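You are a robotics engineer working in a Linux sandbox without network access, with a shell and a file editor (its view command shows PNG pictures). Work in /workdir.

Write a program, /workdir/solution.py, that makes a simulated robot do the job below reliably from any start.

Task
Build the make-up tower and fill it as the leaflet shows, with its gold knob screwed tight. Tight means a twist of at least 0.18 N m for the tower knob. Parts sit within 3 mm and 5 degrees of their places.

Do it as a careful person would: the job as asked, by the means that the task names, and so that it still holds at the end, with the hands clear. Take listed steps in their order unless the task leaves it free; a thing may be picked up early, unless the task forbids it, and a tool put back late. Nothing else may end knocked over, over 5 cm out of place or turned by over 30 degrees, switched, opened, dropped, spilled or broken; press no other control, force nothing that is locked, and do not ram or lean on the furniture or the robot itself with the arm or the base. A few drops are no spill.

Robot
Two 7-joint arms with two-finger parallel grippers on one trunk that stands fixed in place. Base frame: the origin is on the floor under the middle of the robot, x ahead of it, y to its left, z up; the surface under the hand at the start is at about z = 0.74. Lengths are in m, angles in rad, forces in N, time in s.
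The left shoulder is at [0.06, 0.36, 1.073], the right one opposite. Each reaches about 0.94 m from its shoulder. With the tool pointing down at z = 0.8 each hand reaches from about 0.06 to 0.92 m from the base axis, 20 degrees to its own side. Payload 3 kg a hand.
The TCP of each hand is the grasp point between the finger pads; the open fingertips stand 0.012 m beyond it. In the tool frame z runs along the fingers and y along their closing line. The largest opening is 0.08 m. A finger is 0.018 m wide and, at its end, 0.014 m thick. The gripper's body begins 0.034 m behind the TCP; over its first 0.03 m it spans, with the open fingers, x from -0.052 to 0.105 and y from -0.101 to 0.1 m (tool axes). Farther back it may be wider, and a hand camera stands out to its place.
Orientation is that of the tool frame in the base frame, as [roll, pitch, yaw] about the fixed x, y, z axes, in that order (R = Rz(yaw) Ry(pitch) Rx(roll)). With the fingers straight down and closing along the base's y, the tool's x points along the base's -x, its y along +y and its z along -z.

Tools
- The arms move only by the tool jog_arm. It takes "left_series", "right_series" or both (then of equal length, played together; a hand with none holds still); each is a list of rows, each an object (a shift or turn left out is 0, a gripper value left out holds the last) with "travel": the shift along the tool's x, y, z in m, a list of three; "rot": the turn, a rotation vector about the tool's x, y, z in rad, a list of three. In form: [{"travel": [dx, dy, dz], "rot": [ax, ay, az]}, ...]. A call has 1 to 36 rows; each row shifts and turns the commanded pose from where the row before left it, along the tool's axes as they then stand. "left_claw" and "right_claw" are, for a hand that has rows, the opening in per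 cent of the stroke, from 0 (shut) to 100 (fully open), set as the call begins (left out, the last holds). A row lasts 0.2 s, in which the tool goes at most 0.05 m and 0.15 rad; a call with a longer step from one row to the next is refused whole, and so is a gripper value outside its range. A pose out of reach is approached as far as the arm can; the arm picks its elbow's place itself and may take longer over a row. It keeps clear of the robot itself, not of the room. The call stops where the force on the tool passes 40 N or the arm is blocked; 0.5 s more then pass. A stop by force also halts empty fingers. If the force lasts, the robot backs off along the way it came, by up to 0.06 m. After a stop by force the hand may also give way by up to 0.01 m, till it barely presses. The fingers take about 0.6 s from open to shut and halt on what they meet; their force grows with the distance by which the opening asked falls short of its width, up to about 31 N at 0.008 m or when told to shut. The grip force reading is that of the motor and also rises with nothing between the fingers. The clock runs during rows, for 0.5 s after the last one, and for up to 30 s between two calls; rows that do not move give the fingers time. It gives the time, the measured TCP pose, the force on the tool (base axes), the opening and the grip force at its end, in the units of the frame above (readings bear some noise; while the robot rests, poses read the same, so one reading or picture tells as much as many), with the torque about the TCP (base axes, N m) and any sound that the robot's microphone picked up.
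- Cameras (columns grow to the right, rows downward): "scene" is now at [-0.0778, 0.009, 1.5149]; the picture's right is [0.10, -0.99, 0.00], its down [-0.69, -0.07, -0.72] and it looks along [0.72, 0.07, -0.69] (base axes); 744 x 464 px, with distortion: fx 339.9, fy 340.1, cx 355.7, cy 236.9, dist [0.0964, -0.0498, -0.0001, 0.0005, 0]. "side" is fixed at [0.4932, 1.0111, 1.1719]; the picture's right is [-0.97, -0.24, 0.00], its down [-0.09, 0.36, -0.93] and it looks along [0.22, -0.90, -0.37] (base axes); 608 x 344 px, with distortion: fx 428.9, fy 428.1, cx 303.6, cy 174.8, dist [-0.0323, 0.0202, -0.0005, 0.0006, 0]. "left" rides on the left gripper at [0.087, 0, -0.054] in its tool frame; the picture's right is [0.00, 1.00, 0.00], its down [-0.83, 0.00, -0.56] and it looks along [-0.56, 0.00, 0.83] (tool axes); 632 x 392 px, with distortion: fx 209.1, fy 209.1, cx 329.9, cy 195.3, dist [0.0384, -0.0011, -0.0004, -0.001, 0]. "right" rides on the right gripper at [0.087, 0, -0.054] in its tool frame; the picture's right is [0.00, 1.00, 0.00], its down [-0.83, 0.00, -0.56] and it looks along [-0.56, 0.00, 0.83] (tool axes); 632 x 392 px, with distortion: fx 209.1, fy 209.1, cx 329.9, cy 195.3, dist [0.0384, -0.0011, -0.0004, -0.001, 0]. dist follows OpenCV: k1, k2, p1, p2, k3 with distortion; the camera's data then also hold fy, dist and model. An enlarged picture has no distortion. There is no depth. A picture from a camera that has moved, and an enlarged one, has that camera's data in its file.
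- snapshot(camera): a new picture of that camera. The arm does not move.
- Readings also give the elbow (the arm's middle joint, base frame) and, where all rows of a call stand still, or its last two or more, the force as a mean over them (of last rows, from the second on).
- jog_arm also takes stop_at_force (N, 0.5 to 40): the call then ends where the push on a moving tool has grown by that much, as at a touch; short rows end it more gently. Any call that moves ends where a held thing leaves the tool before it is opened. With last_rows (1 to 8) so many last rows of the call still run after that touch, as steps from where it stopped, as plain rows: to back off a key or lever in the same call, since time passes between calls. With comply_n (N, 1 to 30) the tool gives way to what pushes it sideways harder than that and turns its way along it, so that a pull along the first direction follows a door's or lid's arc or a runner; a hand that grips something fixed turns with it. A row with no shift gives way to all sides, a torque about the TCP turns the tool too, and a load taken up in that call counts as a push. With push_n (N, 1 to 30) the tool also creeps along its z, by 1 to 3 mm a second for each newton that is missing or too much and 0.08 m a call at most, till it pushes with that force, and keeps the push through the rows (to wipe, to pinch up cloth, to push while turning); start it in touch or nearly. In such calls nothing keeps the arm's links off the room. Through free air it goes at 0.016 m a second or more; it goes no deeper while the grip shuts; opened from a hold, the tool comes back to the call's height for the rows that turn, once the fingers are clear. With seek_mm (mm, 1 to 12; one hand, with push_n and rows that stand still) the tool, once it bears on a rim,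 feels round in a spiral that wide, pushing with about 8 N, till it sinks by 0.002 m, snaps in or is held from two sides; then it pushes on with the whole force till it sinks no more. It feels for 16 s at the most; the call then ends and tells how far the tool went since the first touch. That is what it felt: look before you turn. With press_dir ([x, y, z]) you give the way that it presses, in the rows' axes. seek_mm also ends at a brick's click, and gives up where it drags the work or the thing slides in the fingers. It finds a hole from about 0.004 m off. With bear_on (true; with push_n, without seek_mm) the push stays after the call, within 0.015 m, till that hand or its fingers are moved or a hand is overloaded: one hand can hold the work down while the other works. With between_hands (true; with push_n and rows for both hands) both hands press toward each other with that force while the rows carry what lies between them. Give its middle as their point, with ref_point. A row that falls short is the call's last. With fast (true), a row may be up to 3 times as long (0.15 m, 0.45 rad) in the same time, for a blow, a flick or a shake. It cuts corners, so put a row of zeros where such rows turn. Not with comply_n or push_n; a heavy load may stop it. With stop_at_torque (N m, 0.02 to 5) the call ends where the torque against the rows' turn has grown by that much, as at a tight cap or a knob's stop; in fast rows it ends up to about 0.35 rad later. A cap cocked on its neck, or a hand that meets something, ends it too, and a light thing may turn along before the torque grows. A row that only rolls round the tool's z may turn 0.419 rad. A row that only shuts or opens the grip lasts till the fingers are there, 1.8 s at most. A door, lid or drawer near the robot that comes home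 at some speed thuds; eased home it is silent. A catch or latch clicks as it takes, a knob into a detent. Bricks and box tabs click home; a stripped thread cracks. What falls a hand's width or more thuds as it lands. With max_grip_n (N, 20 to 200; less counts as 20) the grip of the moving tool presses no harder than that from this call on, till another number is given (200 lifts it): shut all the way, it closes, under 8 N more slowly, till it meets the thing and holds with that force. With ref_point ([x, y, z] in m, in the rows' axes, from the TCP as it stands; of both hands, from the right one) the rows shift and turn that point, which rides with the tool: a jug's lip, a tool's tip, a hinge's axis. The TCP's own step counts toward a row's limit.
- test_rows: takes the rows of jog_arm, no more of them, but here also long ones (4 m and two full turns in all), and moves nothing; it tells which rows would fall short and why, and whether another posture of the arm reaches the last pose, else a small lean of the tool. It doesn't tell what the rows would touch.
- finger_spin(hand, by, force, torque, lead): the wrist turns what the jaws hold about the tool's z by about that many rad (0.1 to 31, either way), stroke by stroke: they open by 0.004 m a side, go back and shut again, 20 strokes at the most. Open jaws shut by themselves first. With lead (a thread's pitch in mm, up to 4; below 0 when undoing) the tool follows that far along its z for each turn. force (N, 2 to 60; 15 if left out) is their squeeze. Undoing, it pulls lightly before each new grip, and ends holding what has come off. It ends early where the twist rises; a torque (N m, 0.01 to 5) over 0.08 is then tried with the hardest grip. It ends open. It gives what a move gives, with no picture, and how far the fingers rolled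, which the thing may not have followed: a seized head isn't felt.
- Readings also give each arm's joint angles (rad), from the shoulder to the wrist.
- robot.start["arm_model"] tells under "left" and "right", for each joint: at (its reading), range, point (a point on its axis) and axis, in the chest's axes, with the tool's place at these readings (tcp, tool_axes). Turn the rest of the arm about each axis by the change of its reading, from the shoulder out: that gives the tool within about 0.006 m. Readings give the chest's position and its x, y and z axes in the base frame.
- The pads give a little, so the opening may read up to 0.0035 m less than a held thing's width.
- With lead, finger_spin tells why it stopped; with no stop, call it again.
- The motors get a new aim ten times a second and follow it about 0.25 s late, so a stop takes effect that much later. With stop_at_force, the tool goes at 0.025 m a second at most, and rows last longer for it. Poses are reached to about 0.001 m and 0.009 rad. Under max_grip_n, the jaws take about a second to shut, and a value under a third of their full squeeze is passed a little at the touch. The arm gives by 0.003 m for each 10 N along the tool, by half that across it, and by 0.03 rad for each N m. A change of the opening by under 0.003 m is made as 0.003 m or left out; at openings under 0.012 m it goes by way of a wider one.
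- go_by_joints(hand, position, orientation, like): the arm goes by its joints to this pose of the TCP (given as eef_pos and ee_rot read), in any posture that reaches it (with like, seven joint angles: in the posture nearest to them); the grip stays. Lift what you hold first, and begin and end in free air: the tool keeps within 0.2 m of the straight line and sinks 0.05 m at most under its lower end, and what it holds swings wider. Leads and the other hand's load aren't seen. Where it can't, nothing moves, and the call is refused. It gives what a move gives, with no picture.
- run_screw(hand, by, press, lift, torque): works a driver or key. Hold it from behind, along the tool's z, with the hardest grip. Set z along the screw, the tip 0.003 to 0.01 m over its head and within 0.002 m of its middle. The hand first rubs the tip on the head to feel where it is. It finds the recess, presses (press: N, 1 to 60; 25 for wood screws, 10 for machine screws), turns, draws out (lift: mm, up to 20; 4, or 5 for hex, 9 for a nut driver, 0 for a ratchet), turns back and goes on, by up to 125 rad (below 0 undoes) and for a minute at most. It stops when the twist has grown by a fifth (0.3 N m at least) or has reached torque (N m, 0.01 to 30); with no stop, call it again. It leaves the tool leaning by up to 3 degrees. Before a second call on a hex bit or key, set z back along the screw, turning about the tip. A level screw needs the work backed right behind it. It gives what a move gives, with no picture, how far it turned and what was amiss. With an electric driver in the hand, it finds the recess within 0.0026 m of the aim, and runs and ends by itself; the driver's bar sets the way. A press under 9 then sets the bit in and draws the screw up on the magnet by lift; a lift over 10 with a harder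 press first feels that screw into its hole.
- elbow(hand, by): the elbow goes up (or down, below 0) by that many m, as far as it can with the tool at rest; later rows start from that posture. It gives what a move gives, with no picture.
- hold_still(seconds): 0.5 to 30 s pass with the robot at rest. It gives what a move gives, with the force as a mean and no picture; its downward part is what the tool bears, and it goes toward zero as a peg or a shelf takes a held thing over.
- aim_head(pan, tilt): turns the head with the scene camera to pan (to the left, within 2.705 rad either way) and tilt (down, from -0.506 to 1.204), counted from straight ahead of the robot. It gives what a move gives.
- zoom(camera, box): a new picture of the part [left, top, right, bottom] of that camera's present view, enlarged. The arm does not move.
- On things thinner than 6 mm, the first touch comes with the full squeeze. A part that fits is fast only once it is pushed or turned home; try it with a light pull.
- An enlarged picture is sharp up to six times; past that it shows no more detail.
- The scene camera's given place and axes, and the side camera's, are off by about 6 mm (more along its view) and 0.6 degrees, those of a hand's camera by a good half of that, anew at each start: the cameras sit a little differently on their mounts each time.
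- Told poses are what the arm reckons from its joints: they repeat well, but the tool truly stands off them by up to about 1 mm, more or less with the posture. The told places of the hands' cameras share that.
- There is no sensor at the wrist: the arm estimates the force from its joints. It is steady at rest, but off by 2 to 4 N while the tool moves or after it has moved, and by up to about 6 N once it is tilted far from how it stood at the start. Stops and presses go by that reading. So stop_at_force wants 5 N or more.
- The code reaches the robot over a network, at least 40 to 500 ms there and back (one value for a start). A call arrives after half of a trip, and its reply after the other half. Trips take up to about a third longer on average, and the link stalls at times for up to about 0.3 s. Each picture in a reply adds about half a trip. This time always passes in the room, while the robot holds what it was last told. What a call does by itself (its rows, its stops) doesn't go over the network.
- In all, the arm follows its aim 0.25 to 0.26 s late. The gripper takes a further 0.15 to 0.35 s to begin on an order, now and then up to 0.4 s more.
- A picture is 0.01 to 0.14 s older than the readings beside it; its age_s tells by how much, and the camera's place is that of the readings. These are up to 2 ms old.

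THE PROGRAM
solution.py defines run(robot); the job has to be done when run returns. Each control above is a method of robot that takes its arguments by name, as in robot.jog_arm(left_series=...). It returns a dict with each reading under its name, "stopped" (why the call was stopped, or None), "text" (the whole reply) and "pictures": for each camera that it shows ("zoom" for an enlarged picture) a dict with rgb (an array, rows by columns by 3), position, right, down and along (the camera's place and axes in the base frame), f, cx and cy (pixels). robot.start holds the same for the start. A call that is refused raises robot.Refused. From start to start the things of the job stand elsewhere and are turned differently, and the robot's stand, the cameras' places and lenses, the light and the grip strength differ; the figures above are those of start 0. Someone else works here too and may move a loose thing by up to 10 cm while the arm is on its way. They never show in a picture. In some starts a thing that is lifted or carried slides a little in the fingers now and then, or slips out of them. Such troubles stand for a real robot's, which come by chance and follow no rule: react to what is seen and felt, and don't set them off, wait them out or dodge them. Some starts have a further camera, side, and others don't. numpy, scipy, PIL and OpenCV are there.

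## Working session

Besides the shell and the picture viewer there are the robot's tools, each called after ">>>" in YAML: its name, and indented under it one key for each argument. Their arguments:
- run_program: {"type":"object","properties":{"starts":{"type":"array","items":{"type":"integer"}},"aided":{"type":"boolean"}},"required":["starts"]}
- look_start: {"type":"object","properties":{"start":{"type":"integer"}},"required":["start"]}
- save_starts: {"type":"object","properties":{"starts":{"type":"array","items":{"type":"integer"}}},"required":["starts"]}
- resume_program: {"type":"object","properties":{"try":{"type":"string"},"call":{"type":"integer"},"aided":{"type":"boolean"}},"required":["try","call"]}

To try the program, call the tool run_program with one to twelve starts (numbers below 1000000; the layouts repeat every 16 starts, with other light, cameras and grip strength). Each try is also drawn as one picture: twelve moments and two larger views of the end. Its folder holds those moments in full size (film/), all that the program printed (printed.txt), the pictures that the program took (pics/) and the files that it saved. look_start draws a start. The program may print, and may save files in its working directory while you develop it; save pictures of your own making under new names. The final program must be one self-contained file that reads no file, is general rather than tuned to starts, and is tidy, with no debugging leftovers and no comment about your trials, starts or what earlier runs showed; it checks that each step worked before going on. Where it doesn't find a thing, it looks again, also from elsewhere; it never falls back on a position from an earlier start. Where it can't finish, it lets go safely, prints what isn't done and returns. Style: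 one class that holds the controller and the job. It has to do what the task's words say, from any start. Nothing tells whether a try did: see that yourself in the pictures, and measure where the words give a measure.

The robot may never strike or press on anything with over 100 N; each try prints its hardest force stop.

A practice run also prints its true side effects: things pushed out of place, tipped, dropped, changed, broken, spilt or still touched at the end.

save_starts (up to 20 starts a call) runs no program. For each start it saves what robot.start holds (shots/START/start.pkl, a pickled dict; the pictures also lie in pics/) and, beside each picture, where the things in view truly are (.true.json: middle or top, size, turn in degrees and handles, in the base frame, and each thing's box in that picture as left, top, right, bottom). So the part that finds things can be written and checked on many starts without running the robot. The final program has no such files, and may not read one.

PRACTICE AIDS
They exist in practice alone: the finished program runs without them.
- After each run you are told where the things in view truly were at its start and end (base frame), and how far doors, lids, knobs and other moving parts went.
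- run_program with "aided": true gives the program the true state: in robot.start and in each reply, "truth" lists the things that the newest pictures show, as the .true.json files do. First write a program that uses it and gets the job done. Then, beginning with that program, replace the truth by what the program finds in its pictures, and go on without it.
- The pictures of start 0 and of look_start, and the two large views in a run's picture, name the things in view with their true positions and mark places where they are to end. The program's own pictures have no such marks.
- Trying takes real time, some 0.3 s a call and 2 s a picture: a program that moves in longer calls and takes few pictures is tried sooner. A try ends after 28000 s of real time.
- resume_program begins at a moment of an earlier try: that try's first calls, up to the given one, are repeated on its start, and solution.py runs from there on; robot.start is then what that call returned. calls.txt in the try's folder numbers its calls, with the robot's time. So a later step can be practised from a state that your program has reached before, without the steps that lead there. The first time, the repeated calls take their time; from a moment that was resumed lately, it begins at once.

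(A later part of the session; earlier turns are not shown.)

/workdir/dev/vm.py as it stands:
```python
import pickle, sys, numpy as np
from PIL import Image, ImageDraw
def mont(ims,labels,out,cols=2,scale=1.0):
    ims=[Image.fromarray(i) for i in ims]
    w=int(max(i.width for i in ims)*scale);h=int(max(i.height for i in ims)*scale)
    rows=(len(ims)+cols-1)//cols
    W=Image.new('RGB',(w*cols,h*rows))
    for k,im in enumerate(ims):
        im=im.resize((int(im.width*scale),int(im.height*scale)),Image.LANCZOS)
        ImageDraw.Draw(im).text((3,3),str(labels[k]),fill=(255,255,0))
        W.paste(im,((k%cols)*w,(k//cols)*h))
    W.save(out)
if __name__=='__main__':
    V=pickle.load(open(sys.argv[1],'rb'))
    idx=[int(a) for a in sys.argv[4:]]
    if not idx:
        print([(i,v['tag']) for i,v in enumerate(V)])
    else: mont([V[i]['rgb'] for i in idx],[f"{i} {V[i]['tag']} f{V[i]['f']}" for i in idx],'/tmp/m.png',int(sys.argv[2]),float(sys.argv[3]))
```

View /tmp/m.png

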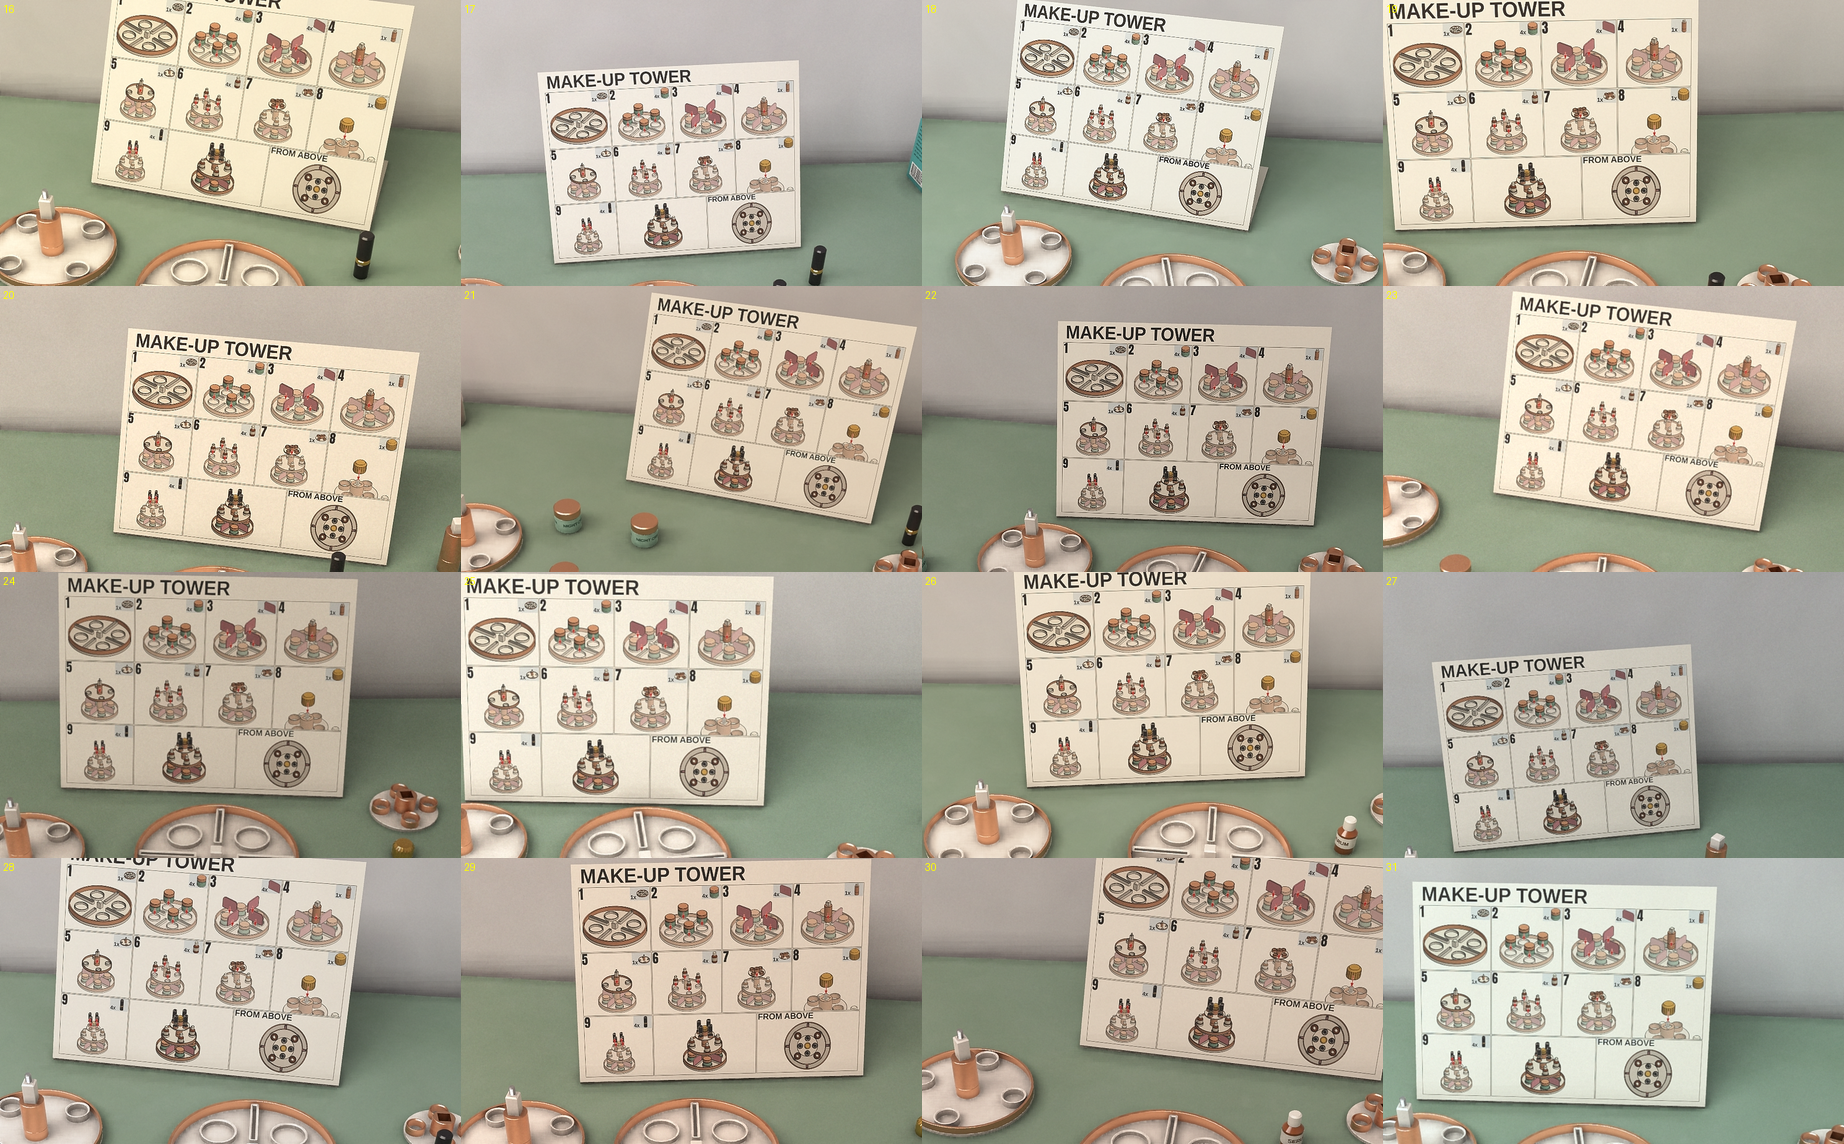

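View /tmp/m2.png

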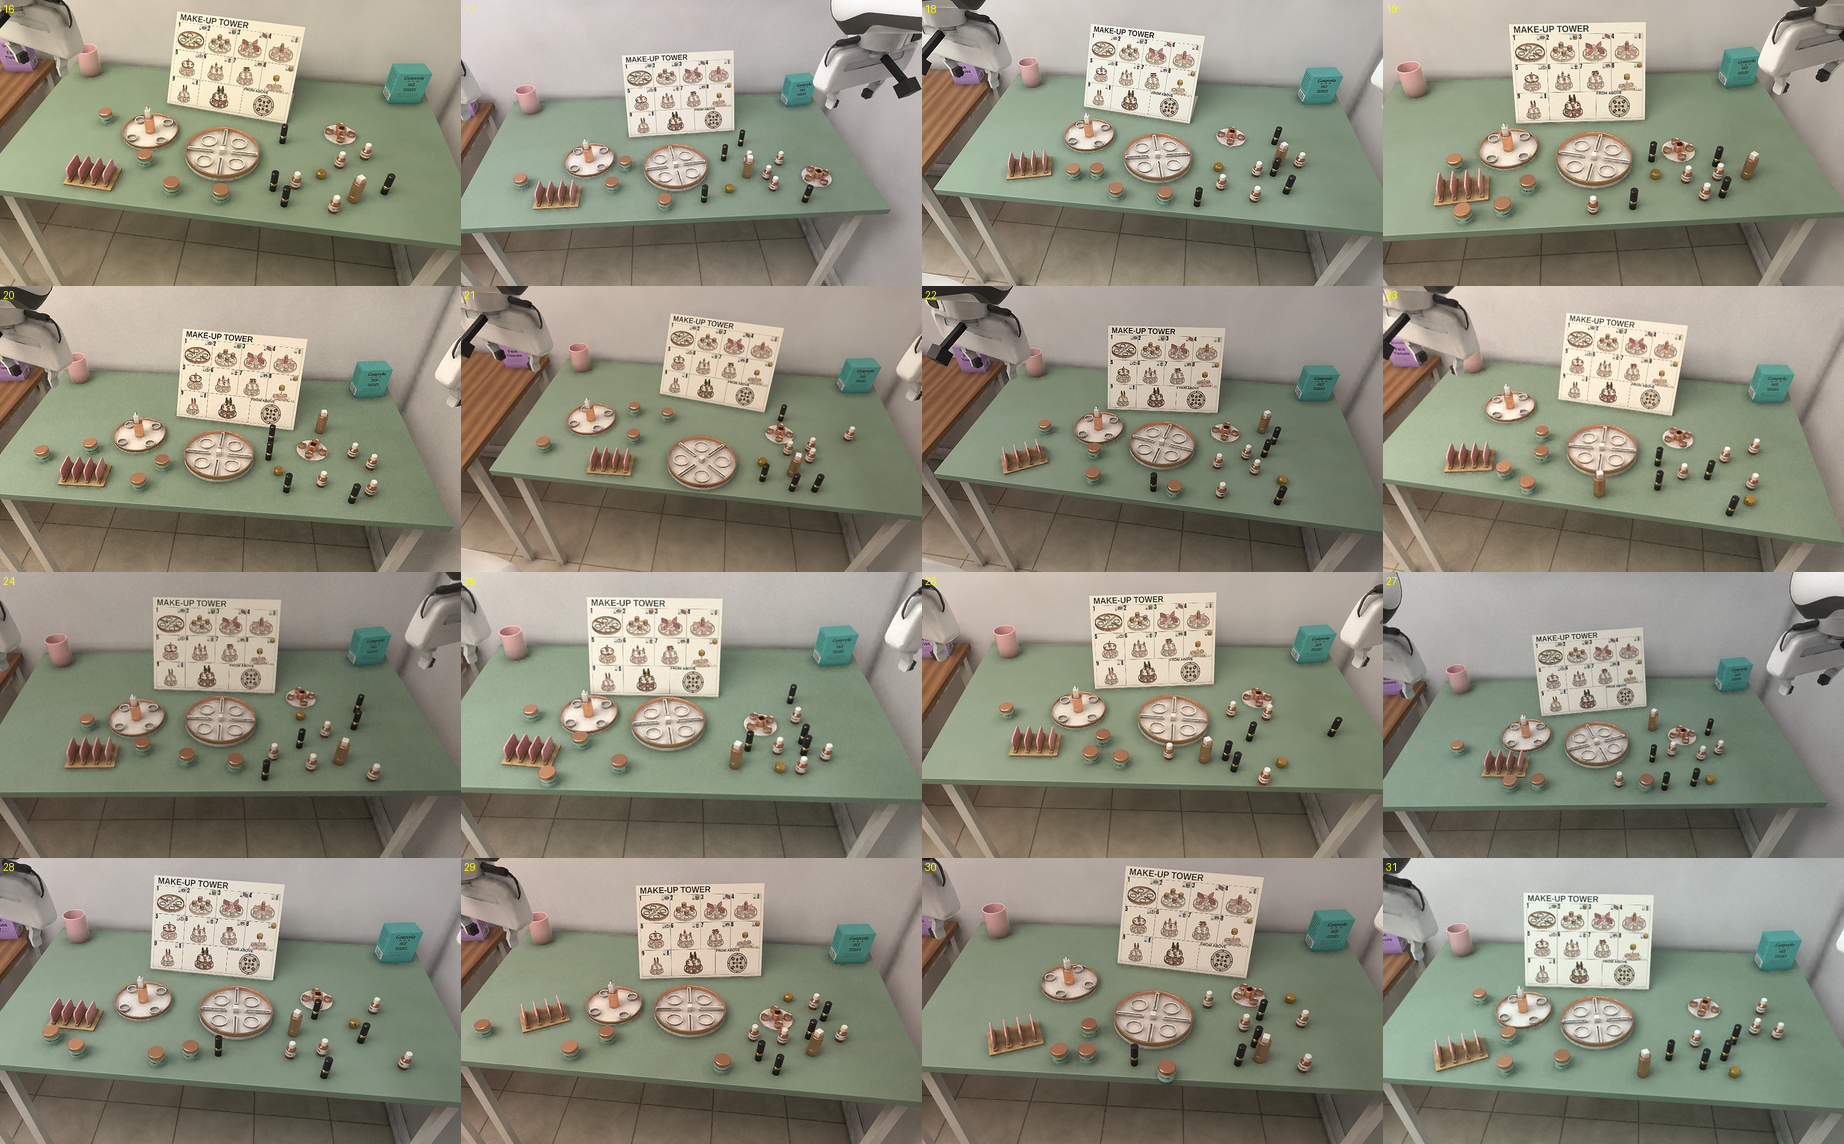

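```bash
cd /workdir; cat dev/g1.py | head -70; echo ------; cat dev/g2.py | head -50; echo -----; cat dev/g4.py | head -90
```

```text
import sys; sys.path.insert(0,'dev')
from eng import *; import pickle; from vm import mont
def base(d):
    m=M()
    m.circle(d.R,d.H,n=72,tag='rimo'); m.circle(d.Ri,d.F,n=72,tag='rimf+'); m.circle(d.Rp,d.F,n=72,tag='plate'); m.circle(d.Rp,0,n=72,tag='foot')
    m.round(d.R,0,d.F); m.round(d.R,d.F-1,d.H,hole=d.Ri)
    for k in range(4):
        a=k*np.pi/2; at=(d.rc*np.cos(a+np.pi/4),d.rc*np.sin(a+np.pi/4))
        m.circle(d.ro,d.rh,at,32,'ringo+'); m.circle(d.ri,d.rh,at,32,'ringi-'); m.round(d.ro,d.F,d.rh,at,hole=d.ri)
        m.rect(d.so0,d.so1,d.sow,d.sh,a,(12,3),'sloto+',(0.06,0.3)); m.rect(d.si0,d.si1,d.siw,d.sh,a,(12,2),'sloti-',(0.06,0.35)); m.block(d.so0,d.so1,d.sow,d.F,d.sh,a)
        m.line((d.pw,-d.pw,d.ph),(d.pw,d.pw,d.ph),5,'peg+',a,0.2)
    m.block(-d.pw,d.pw,d.pw,d.F,d.ph)
    return m
def solve(V,build,dims,dsig,idx,pose0,cam0,camsig,ranges,posesig=(3,3,1,20,1e-3,1e-3),kin=0.0):
    views=[mkview(V[i]) for i in idx]; names=list(dims); nd=len(names)
    groups=[];gi=[]
    for v in views:
        for k,g in enumerate(groups):
            if np.linalg.norm(g.p-v.p)<0.003: gi.append(k);break
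        else: groups.append(v); gi.append(len(groups)-1)
    x0=np.r_[[dims[k] for k in names],pose0,cam0,np.zeros(3*len(groups))]
    sig=np.r_[[dsig.get(k,dsig['*']) for k in names],posesig,camsig,np.full(3*len(groups),kin+1e-6)]
    def predict(x,i,vis):
        m=build(NS(**dict(zip(names,x[:nd])))); p=x[nd:nd+6]; c=x[nd+6:nd+14]; o=nd+14+3*gi[i]
        v=corrected(views[i],np.r_[c[:6]*1e-3,c[6:]]); v.p=v.p+x[o:o+3]*1e-3
        R=rv([p[4]*1e-3,p[5]*1e-3,0])@rotz(p[3]*1e-3); eye=(v.p*1e3-p[:3])@R
        P,T,tag=m.samples(eye)
        return v,(P@R.T+p[:3])*1e-3,T@R.T,(~m.hidden(P,eye) if vis else None),tag,[k for k in list(range(nd+14))+[o,o+1,o+2] if sig[k]>2e-3]
    x,s,info=fit(predict,x0,sig,views,ranges)
    print(' '.join(f'{k}={a:.2f}({b:.2f})' for k,a,b in zip(names,x,s)))
    print('pose',x[nd:nd+6].round(2),'cam',x[nd+6:nd+14].round(2),s[nd+6:nd+14].round(2)); 
    if kin: print('kin',x[nd+14:].reshape(-1,3).round(2).tolist())
    report(info)
    return dict(zip(names,x[:nd])),x[nd:nd+6],x[nd+6:nd+14],info
if __name__=='__main__':
    dims=dict(R=109,Rp=108.5,Ri=105,H=26,F=10,rc=64.5,ro=24.5,ri=22,rh=18,so0=26.8,so1=105,sow=5.5,si0=29.7,si1=102,siw=2.4,sh=22,pw=8,ph=33.3)
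    V=pickle.load(open('runs/006_start15/views.pkl','rb')); out={}
    for h in('left','right'):
        al=[i for i in range(len(V)) if V[i]['tag']=='base' and V[i]['cam']==h]; wide=al[::2]
        d,p,c,info=solve(V,base,dims,{'*':1e-4},wide,[804,80,740,174,0,0],np.zeros(8),[4,4,4,6,6,6,1e-3,1e-3],(25,20,15,12,10,8,6,5))
        d,p,c,info=solve(V,base,d,{'*':1},wide,p,c,[4,4,4,6,6,6,1e-3,1e-3],(6,6,5,4,3,3))
        d,p,c,info=solve(V,base,d,{'*':1},al,p,c,[4,4,4,6,6,6,1,1],(5,4,3,3,2,2),kin=0.2)
        dims=d; out[15,h]=(d,p,c)
    mont([draw(info[i]) for i in(0,1,4,5,10,11)],range(6),'/tmp/m.png')
    V=pickle.load(open('runs/005_start0/views.pkl','rb'))
    wide=[3,11,19,27]; al=[i for i in range(3,35) if V[i]['tag']=='base']
    d,p,c,info=solve(V,base,dims,{'*':1e-4},wide,[778,111,740,17,0,0],np.zeros(8),[4,4,4,6,6,6,1e-3,1e-3],(25,20,15,12,10,8,6,5))
    d,p,c,info=solve(V,base,d,{'*':1,'R':1e-4},al,p,c,[4,4,4,6,6,6,1,1],(5,4,3,3,2,2),kin=0.2); out[0,'left']=(d,p,c)
    pickle.dump(out,open('dev/base_fit.pkl','wb'))
------
import sys; sys.path.insert(0,'dev')
from eng import *; import pickle; from vm import mont
from g1 import base
V=pickle.load(open('runs/005_start0/views.pkl','rb')); BF=pickle.load(open('dev/base_fit.pkl','rb'))
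def fingers(d,gap):
    m=M(); h=gap/2
    for s in(1,-1):
        a,b=(d.x,s*(h+2),12.2),(d.x,s*(h+7),12.2)
        m.line(*((a,b) if s>0 else (b,a)),6,'tip')
        m.line((d.x,s*(h+d.y0),12.2),(d.x,s*(h+d.y1),d.zr),12,'seam')
        m.line((-d.x,s*(h+2),d.zr),(-d.x,s*(h+6),d.zr),6,'rear')
    return m
def tool(v):
    r=v.r;h=v.cam
    return np.array(r[h+'_eef_pos']),Rot.from_euler('xyz',r[h+'_ee_rot']).as_matrix()
if __name__=='__main__':
    for h in('left','right'):
        A=[]
        for d in V:
            if d['cam']==h:
                v=mkview(d);p,R=tool(v);A.append(np.r_[(v.p-p)@R*1e3,(R.T@v.R).T.ravel()])
        print(h,np.median(A,0).round(4),np.std(A,0).round(4)[:6])
    MR=np.array([[0,1,0],[-0.829,0,-0.5592],[-0.5592,0,0.829]]).T
    for h,idx in(('left',range(86,98,2)),('right',range(98,110,2))):
        views=[mkview(V[i]) for i in idx]
        for v in views: v.p=np.array([0.087,0,-0.054]); v.R=MR
        names=['x','y0','y1','zr']
        def predict(x,i,vis):
            m=fingers(NS(**dict(zip(names,x))),views[i].r[h+'_finger_gap']*1e3); v=corrected(views[i],x[4:]*1e-3)
            P,T,tag=m.samples(None); return v,P*1e-3,T,np.ones(len(P),bool),tag,range(10)
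        c0=BF[0,'left'][2][:6] if h=='left' else np.zeros(6)
        best=None
        for dx in(-4,0,4):
          for dy in (-4,0,4):
            x,s,info=fit(predict,np.r_[8.8,8.5,8.5,-6.3,c0+[dx,dy,0,0,0,0]],[1e-4,.1,.1,.1,5,5,5,1e-3,5,5],views,(25,20,12,8,5))
            sc=np.mean(np.concatenate([(abs(i.off)<2)&(i.st>10) for i in info]))
            if best is None or sc>best[0]: best=(sc,x)
        x,s,info=fit(predict,best[1],[1e-4,1,1,1,5,5,5,1e-3,5,5],views,(5,3,2,2))
        print(h,best[0],x.round(2),s.round(2)); report(info)
    mont([draw(i) for i in info[::2]],range(6),'/tmp/m.png',3,0.8)
-----
from g3 import *
def quiet(f,*a,**k):
    with contextlib.redirect_stdout(io.StringIO()): return f(*a,**k)
# right camera from the fingers (visual tip at 9.6)
MR0=np.array([[0,1,0],[-0.829,0,-0.5592],[-0.5592,0,0.829]]).T; MR=np.array([[0,1,0],[-0.8268,0,-0.5625],[-0.5625,0,0.8268]]).T
pt=np.array([87,0,-54])+MR0@np.array([-2.27,-4.26,3.58])+[0,0,-2.6]
cr=np.r_[MR.T@(pt-[86.3,0,-52.7]),-4.0,1.18,3.65,0,0]; print(cr)
fx=np.full(8,1e-3); ims=[]
d,p,c,info=run(column,dict(rp=16,zp=72,pw=8,ph=86.5,zg=20),ids('column'),[656,-261,740,np.radians(-144)*1e3,0,0],cr,[.3,.3,.3,5,1,1,1e-3,1e-3],('rp','pw'),pre=(12,10,8,6)); ims+=[draw(info[i]) for i in(2,3)]
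cr=c
d,p,c,info=run(lip,dict(rb=9.5,r=10,rg=10,g0=24,g1=28,zc=66,H=68,rt=8,z0=0.5),ids('lip'),[696,-347,740,0,0,0],cr,fx,('H',),zs=1); ims+=[draw(info[1])]
d,p,c,info=run(bottle,dict(r=13.5,zs=32,zn=39,rc=8,zc=52.5,H=54,rt=6.5,z0=1,l0=9,l1=27),ids('bottle'),[682,-106,740,0,0,0],cr,fx,('H',),zs=1); ims+=[draw(info[1])]
v=corrected(mkview(V[78]),np.r_[cr[:6]*1e-3]); ray=v.R@np.r_[(np.array([334,220])-v.c)/v.f,1]; k=v.p+ray*(0.76-v.p[2])/ray[2]; print(k)
d,p,c,info=run(knob,dict(r=13,zc=17,H=20,rt=10,z0=0.5),ids('knob')[3:],[k[0]*1e3,k[1]*1e3,740,0,0,0],cr,fx,('z0',)); ims+=[draw(info[1])]
d,p,c,info=run(small,dict(R=49,F=4,rp=16,H=30,w=8.4,rc=35,ro=13,ri=10.5,rh=16),ids('small'),[935,-248,740,-70,0,0],cr,fx,('H',),zs=1); ims+=[draw(info[i]) for i in(0,3)]
def divider(d):
    m=M(); m.block(-35,35,2,0,46)
    for s in(1,-1):
        m.line((-35+d.rc,2*s,46),(35-d.rc,2*s,46),10,'top')
        for e in(1,-1):
            m.line((35*e,2*s,12),(35*e,2*s,46-d.rc),6,'end')
            a=np.linspace(0.2,np.pi/2-0.2,5); m.P.append(np.c_[e*(35-d.rc+d.rc*np.cos(a)),np.full(5,2*s),46-d.rc+d.rc*np.sin(a)]); m.T.append(np.c_[-e*np.sin(a),0*a,np.cos(a)]); m.tag+=['arc']*5
    m.blocks=[(0,-35,35,-2,2,0,46-d.rc),(0,-35+d.rc,35-d.rc,-2,2,0,46)]
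    return m
cl=BF[0,'left'][2].copy(); cl[6:]=0
d,p,c,info=run(divider,dict(rc=8),ids('rack'),[629,409,748.5,-35,0,0],cl,fx,(),pre=(10,8,6),zs=1); ims+=[draw(info[i]) for i in(1,3)]
mont(ims,range(20),'/tmp/m.png',3,0.8)
```

```bash
cd /workdir; python3 dev/vm.py runs/005_start0/views.pkl 1 1 | python3 -c "
import sys,itertools
L=eval(sys.stdin.read())
print([(k,[i for i,_ in g]) for k,g in itertools.groupby(L,key=lambda t:t[1])])"; cat dev/g3.py | head -60
```

```text
[('scene', [0]), ('homeL', [1]), ('homeR', [2]), ('base', [3, 4, 5, 6, 7, 8]), ('fingers', [9]), ('hand', [10]), ('base', [11, 12, 13, 14, 15, 16]), ('fingers', [17]), ('hand', [18]), ('base', [19, 20, 21, 22, 23, 24]), ('fingers', [25]), ('hand', [26]), ('base', [27, 28, 29, 30, 31, 32]), ('fingers', [33]), ('hand', [34]), ('large', [35, 36, 37, 38, 39, 40, 41, 42, 43, 44, 45, 46, 47, 48, 49, 50]), ('rack', [51, 52, 53, 54, 55, 56, 57, 58]), ('pot', [59, 60, 61]), ('column', [62, 63, 64, 65, 66, 67]), ('lip', [68, 69, 70]), ('bottle', [71]), ('knob', [72]), ('bottle', [73]), ('knob', [74]), ('bottle', [75]), ('knob', [76, 77, 78, 79, 80]), ('small', [81, 82, 83, 84, 85]), ('fing', [86]), ('fingwide', [87]), ('fing', [88]), ('fingwide', [89]), ('fing', [90]), ('fingwide', [91]), ('fing', [92]), ('fingwide', [93]), ('fing', [94]), ('fingwide', [95]), ('fing', [96]), ('fingwide', [97]), ('fing', [98]), ('fingwide', [99]), ('fing', [100]), ('fingwide', [101]), ('fing', [102]), ('fingwide', [103]), ('fing', [104]), ('fingwide', [105]), ('fing', [106]), ('fingwide', [107]), ('fing', [108]), ('fingwide', [109])]
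import sys; sys.path.insert(0,'dev')
from eng import *; import pickle; from vm import mont
from g1 import solve
import io, contextlib
V=pickle.load(open('runs/005_start0/views.pkl','rb')); BF=pickle.load(open('dev/base_fit.pkl','rb'))
def pot(d):
    m=M(); m.round(d.rb,0,d.zl,sil=8,tag='bsil'); m.round(d.rl,d.zl,d.zc,sil=4,tag='lsil'); m.round(d.rl,d.zc,d.H,top=d.rt)
    m.circle(d.rb,d.z0,tag='foot'); m.circle(d.rl,d.zl,tag='lid'); m.circle(d.rl,d.zc,tag='ch'); m.circle(d.rt,d.H,tag='top'); return m
def large(d):
    m=M()
    m.circle(d.R,d.H,n=72,tag='rimo'); m.circle(d.Ri,d.F,n=72,tag='rimf+'); m.circle(d.R,0.3,n=72,tag='foot'); m.round(d.R,0,d.F); m.round(d.R,d.F-1,d.H,hole=d.Ri)
    m.round(d.rp,d.F,d.zp,sil=8,tag='psil'); m.circle(d.rp,d.zp,tag='post'); m.circle(d.rp,d.F,tag='postfoot')
    m.block(-d.pw,d.pw,d.pw,d.zp,d.ph); m.round(d.rs,d.ph,d.zs,sil=4,tag='ssil'); m.circle(d.rs-1,d.zs+1,n=16,tag='stud'); m.round(d.rs,d.zs,d.zs+1,top=d.rs-1)
    for k in range(4):
        a=k*np.pi/2; at=(d.rc*np.cos(a+np.pi/4),d.rc*np.sin(a+np.pi/4))
        m.circle(d.ro,d.rh,at,32,'ringo+'); m.circle(d.ri,d.rh-d.ch,at,32,'ringi-'); m.round(d.ro,d.F,d.rh,at,hole=d.ri+0.7)
        m.line((d.pw,-d.pw,d.ph),(d.pw,d.pw,d.ph),5,'peg',a,0.2); m.line((d.pw,-d.pw,d.zp),(d.pw,d.pw,d.zp),5,'pegfoot',a,0.2); m.line((d.pw,d.pw,d.zp),(d.pw,d.pw,d.ph),5,'pegv',a,0.1)
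    return m
def column(d):
    m=M(); m.round(d.rp,0,d.zp,sil=10,tag='psil'); m.circle(d.rp,d.zp,tag='post'); m.circle(d.rp,0.3,tag='foot'); m.circle(d.rp,d.zg,tag='groove')
    m.block(-d.pw,d.pw,d.pw,d.zp,d.ph)
    for k in range(4):
        a=k*np.pi/2
        m.line((d.pw,-d.pw,d.ph),(d.pw,d.pw,d.ph),5,'peg',a,0.2); m.line((d.pw,-d.pw,d.zp),(d.pw,d.pw,d.zp),5,'pegfoot',a,0.2); m.line((d.pw,d.pw,d.zp),(d.pw,d.pw,d.ph),5,'pegv',a,0.1)
    return m
def lip(d):
    m=M(); m.round(d.rb,0,d.g0,sil=6,tag='bsil'); m.round(d.rg,d.g0,d.g1); m.round(d.r,d.g1,d.zc,sil=10,tag='sil'); m.round(d.r,d.zc,d.H,top=d.rt)
    m.circle(d.rb,d.z0,n=32,tag='foot'); m.circle(d.rg,d.g0,n=32,tag='g0'); m.circle(d.rg,d.g1,n=32,tag='g1'); m.circle(d.rt,d.H,n=32,tag='top'); m.circle(d.r,d.zc,n=32,tag='ch'); return m
def bottle(d):
    m=M(); m.round(d.r,0,d.zs,sil=8,tag='sil'); m.round(d.r,d.zs,d.zn,top=d.rc); m.round(d.rc,d.zn,d.zc,sil=5,tag='csil'); m.round(d.rc,d.zc,d.H,top=d.rt)
    m.circle(d.r,d.z0,n=32,tag='foot'); m.circle(d.r,d.l0,n=32,tag='l0'); m.circle(d.r,d.l1,n=32,tag='l1'); m.circle(d.r,d.zs,n=32,tag='sh'); m.circle(d.rc,d.zn,n=32,tag='neck'); m.circle(d.rt,d.H,n=32,tag='top');m.circle(d.rc,d.zc,n=32,tag='ch'); return m
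def knob(d):
    m=M(); m.round(d.r,0,d.zc,sil=6,tag='sil'); m.round(d.r,d.zc,d.H,top=d.rt)
    m.circle(d.r,d.z0,tag='foot'); m.circle(d.r,d.zc,tag='ch'); m.circle(d.rt,d.H,tag='top'); return m
def small(d):
    m=M(); m.round(d.R,0,d.F); m.circle(d.R,d.F,n=72,tag='plate+'); m.circle(d.R,0.2,n=72,tag='foot')
    m.round(d.rp,d.F,d.H,sil=5,tag='psil'); m.circle(d.rp,d.H,tag='hub'); m.circle(d.rp,d.F,tag='hubfoot'); m.rect(-d.w,d.w,d.w,d.H,0,(5,5),'hole-',(0.15,0.15))
    for k in range(4):
        a=k*np.pi/2; at=(d.rc*np.cos(a),d.rc*np.sin(a))
        m.circle(d.ro,d.rh,at,24,'cupo'); m.circle(d.ro,d.F,at,24,'cupf'); m.circle(d.ri,d.F,at,24,'cupif');m.circle(d.ri,d.rh-0.7,at,24,'cupi'); m.round(d.ro,d.F,d.rh,at,hole=d.ri)
    return m
def ids(tag): return [i for i,v in enumerate(V) if v['tag']==tag]
def run(build,dims,idx,pose,cam,camsig,fixed=(),pre=(25,20,15,12,8,6),zs=1e-3):
    with contextlib.redirect_stdout(io.StringIO()):
        d,p,c,info=solve(V,build,dims,{'*':1e-4},idx,pose,cam,camsig,pre,posesig=(3,3,zs,20,1e-3,1e-3))
        sg={'*':1.0}; sg.update({k:1e-4 for k in fixed})
        d,p,c,info=solve(V,build,d,sg,idx,p,c,camsig,(8,6,5,4),posesig=(3,3,zs,20,1e-3,1e-3))
    print('==',build.__name__)
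    return solve(V,build,d,sg,idx,p,c,camsig,(4,3,3,2,2),posesig=(3,3,zs,20,1e-3,1e-3),kin=0.1)
if __name__=='__main__':
    cl=BF[0,'left'][2].copy(); cl[6:]=0; fx=np.full(8,1e-3); ims=[]
    d,p,c,info=run(pot,dict(rb=21,rl=21.5,rt=20,zl=28,zc=38.5,H=40,z0=1),ids('pot'),[612,227,740,0,0,0],cl,fx,('H',),zs=2); ims+=[draw(info[1])]
    d,p,c,info=run(large,dict(R=87.7,Ri=83.5,H=14,F=6,rp=16,zp=60,pw=8,ph=88,rs=4,zs=102,rc=66,ro=16.5,ri=13.7,rh=16,ch=0.7),ids('large'),[855,354,740,0,0,0],cl,fx,('ch',),zs=1e-3); ims+=[draw(info[i]) for i in(8,9,10)]
    mont(ims,range(20),'/tmp/m.png',2,1)
```

```bash
cd /workdir; python3 dev/vm.py runs/005_start0/views.pkl 3 0.85 16 38 44 55 58 60 64 69 73 79 83 87
```

```text
(no output)
```

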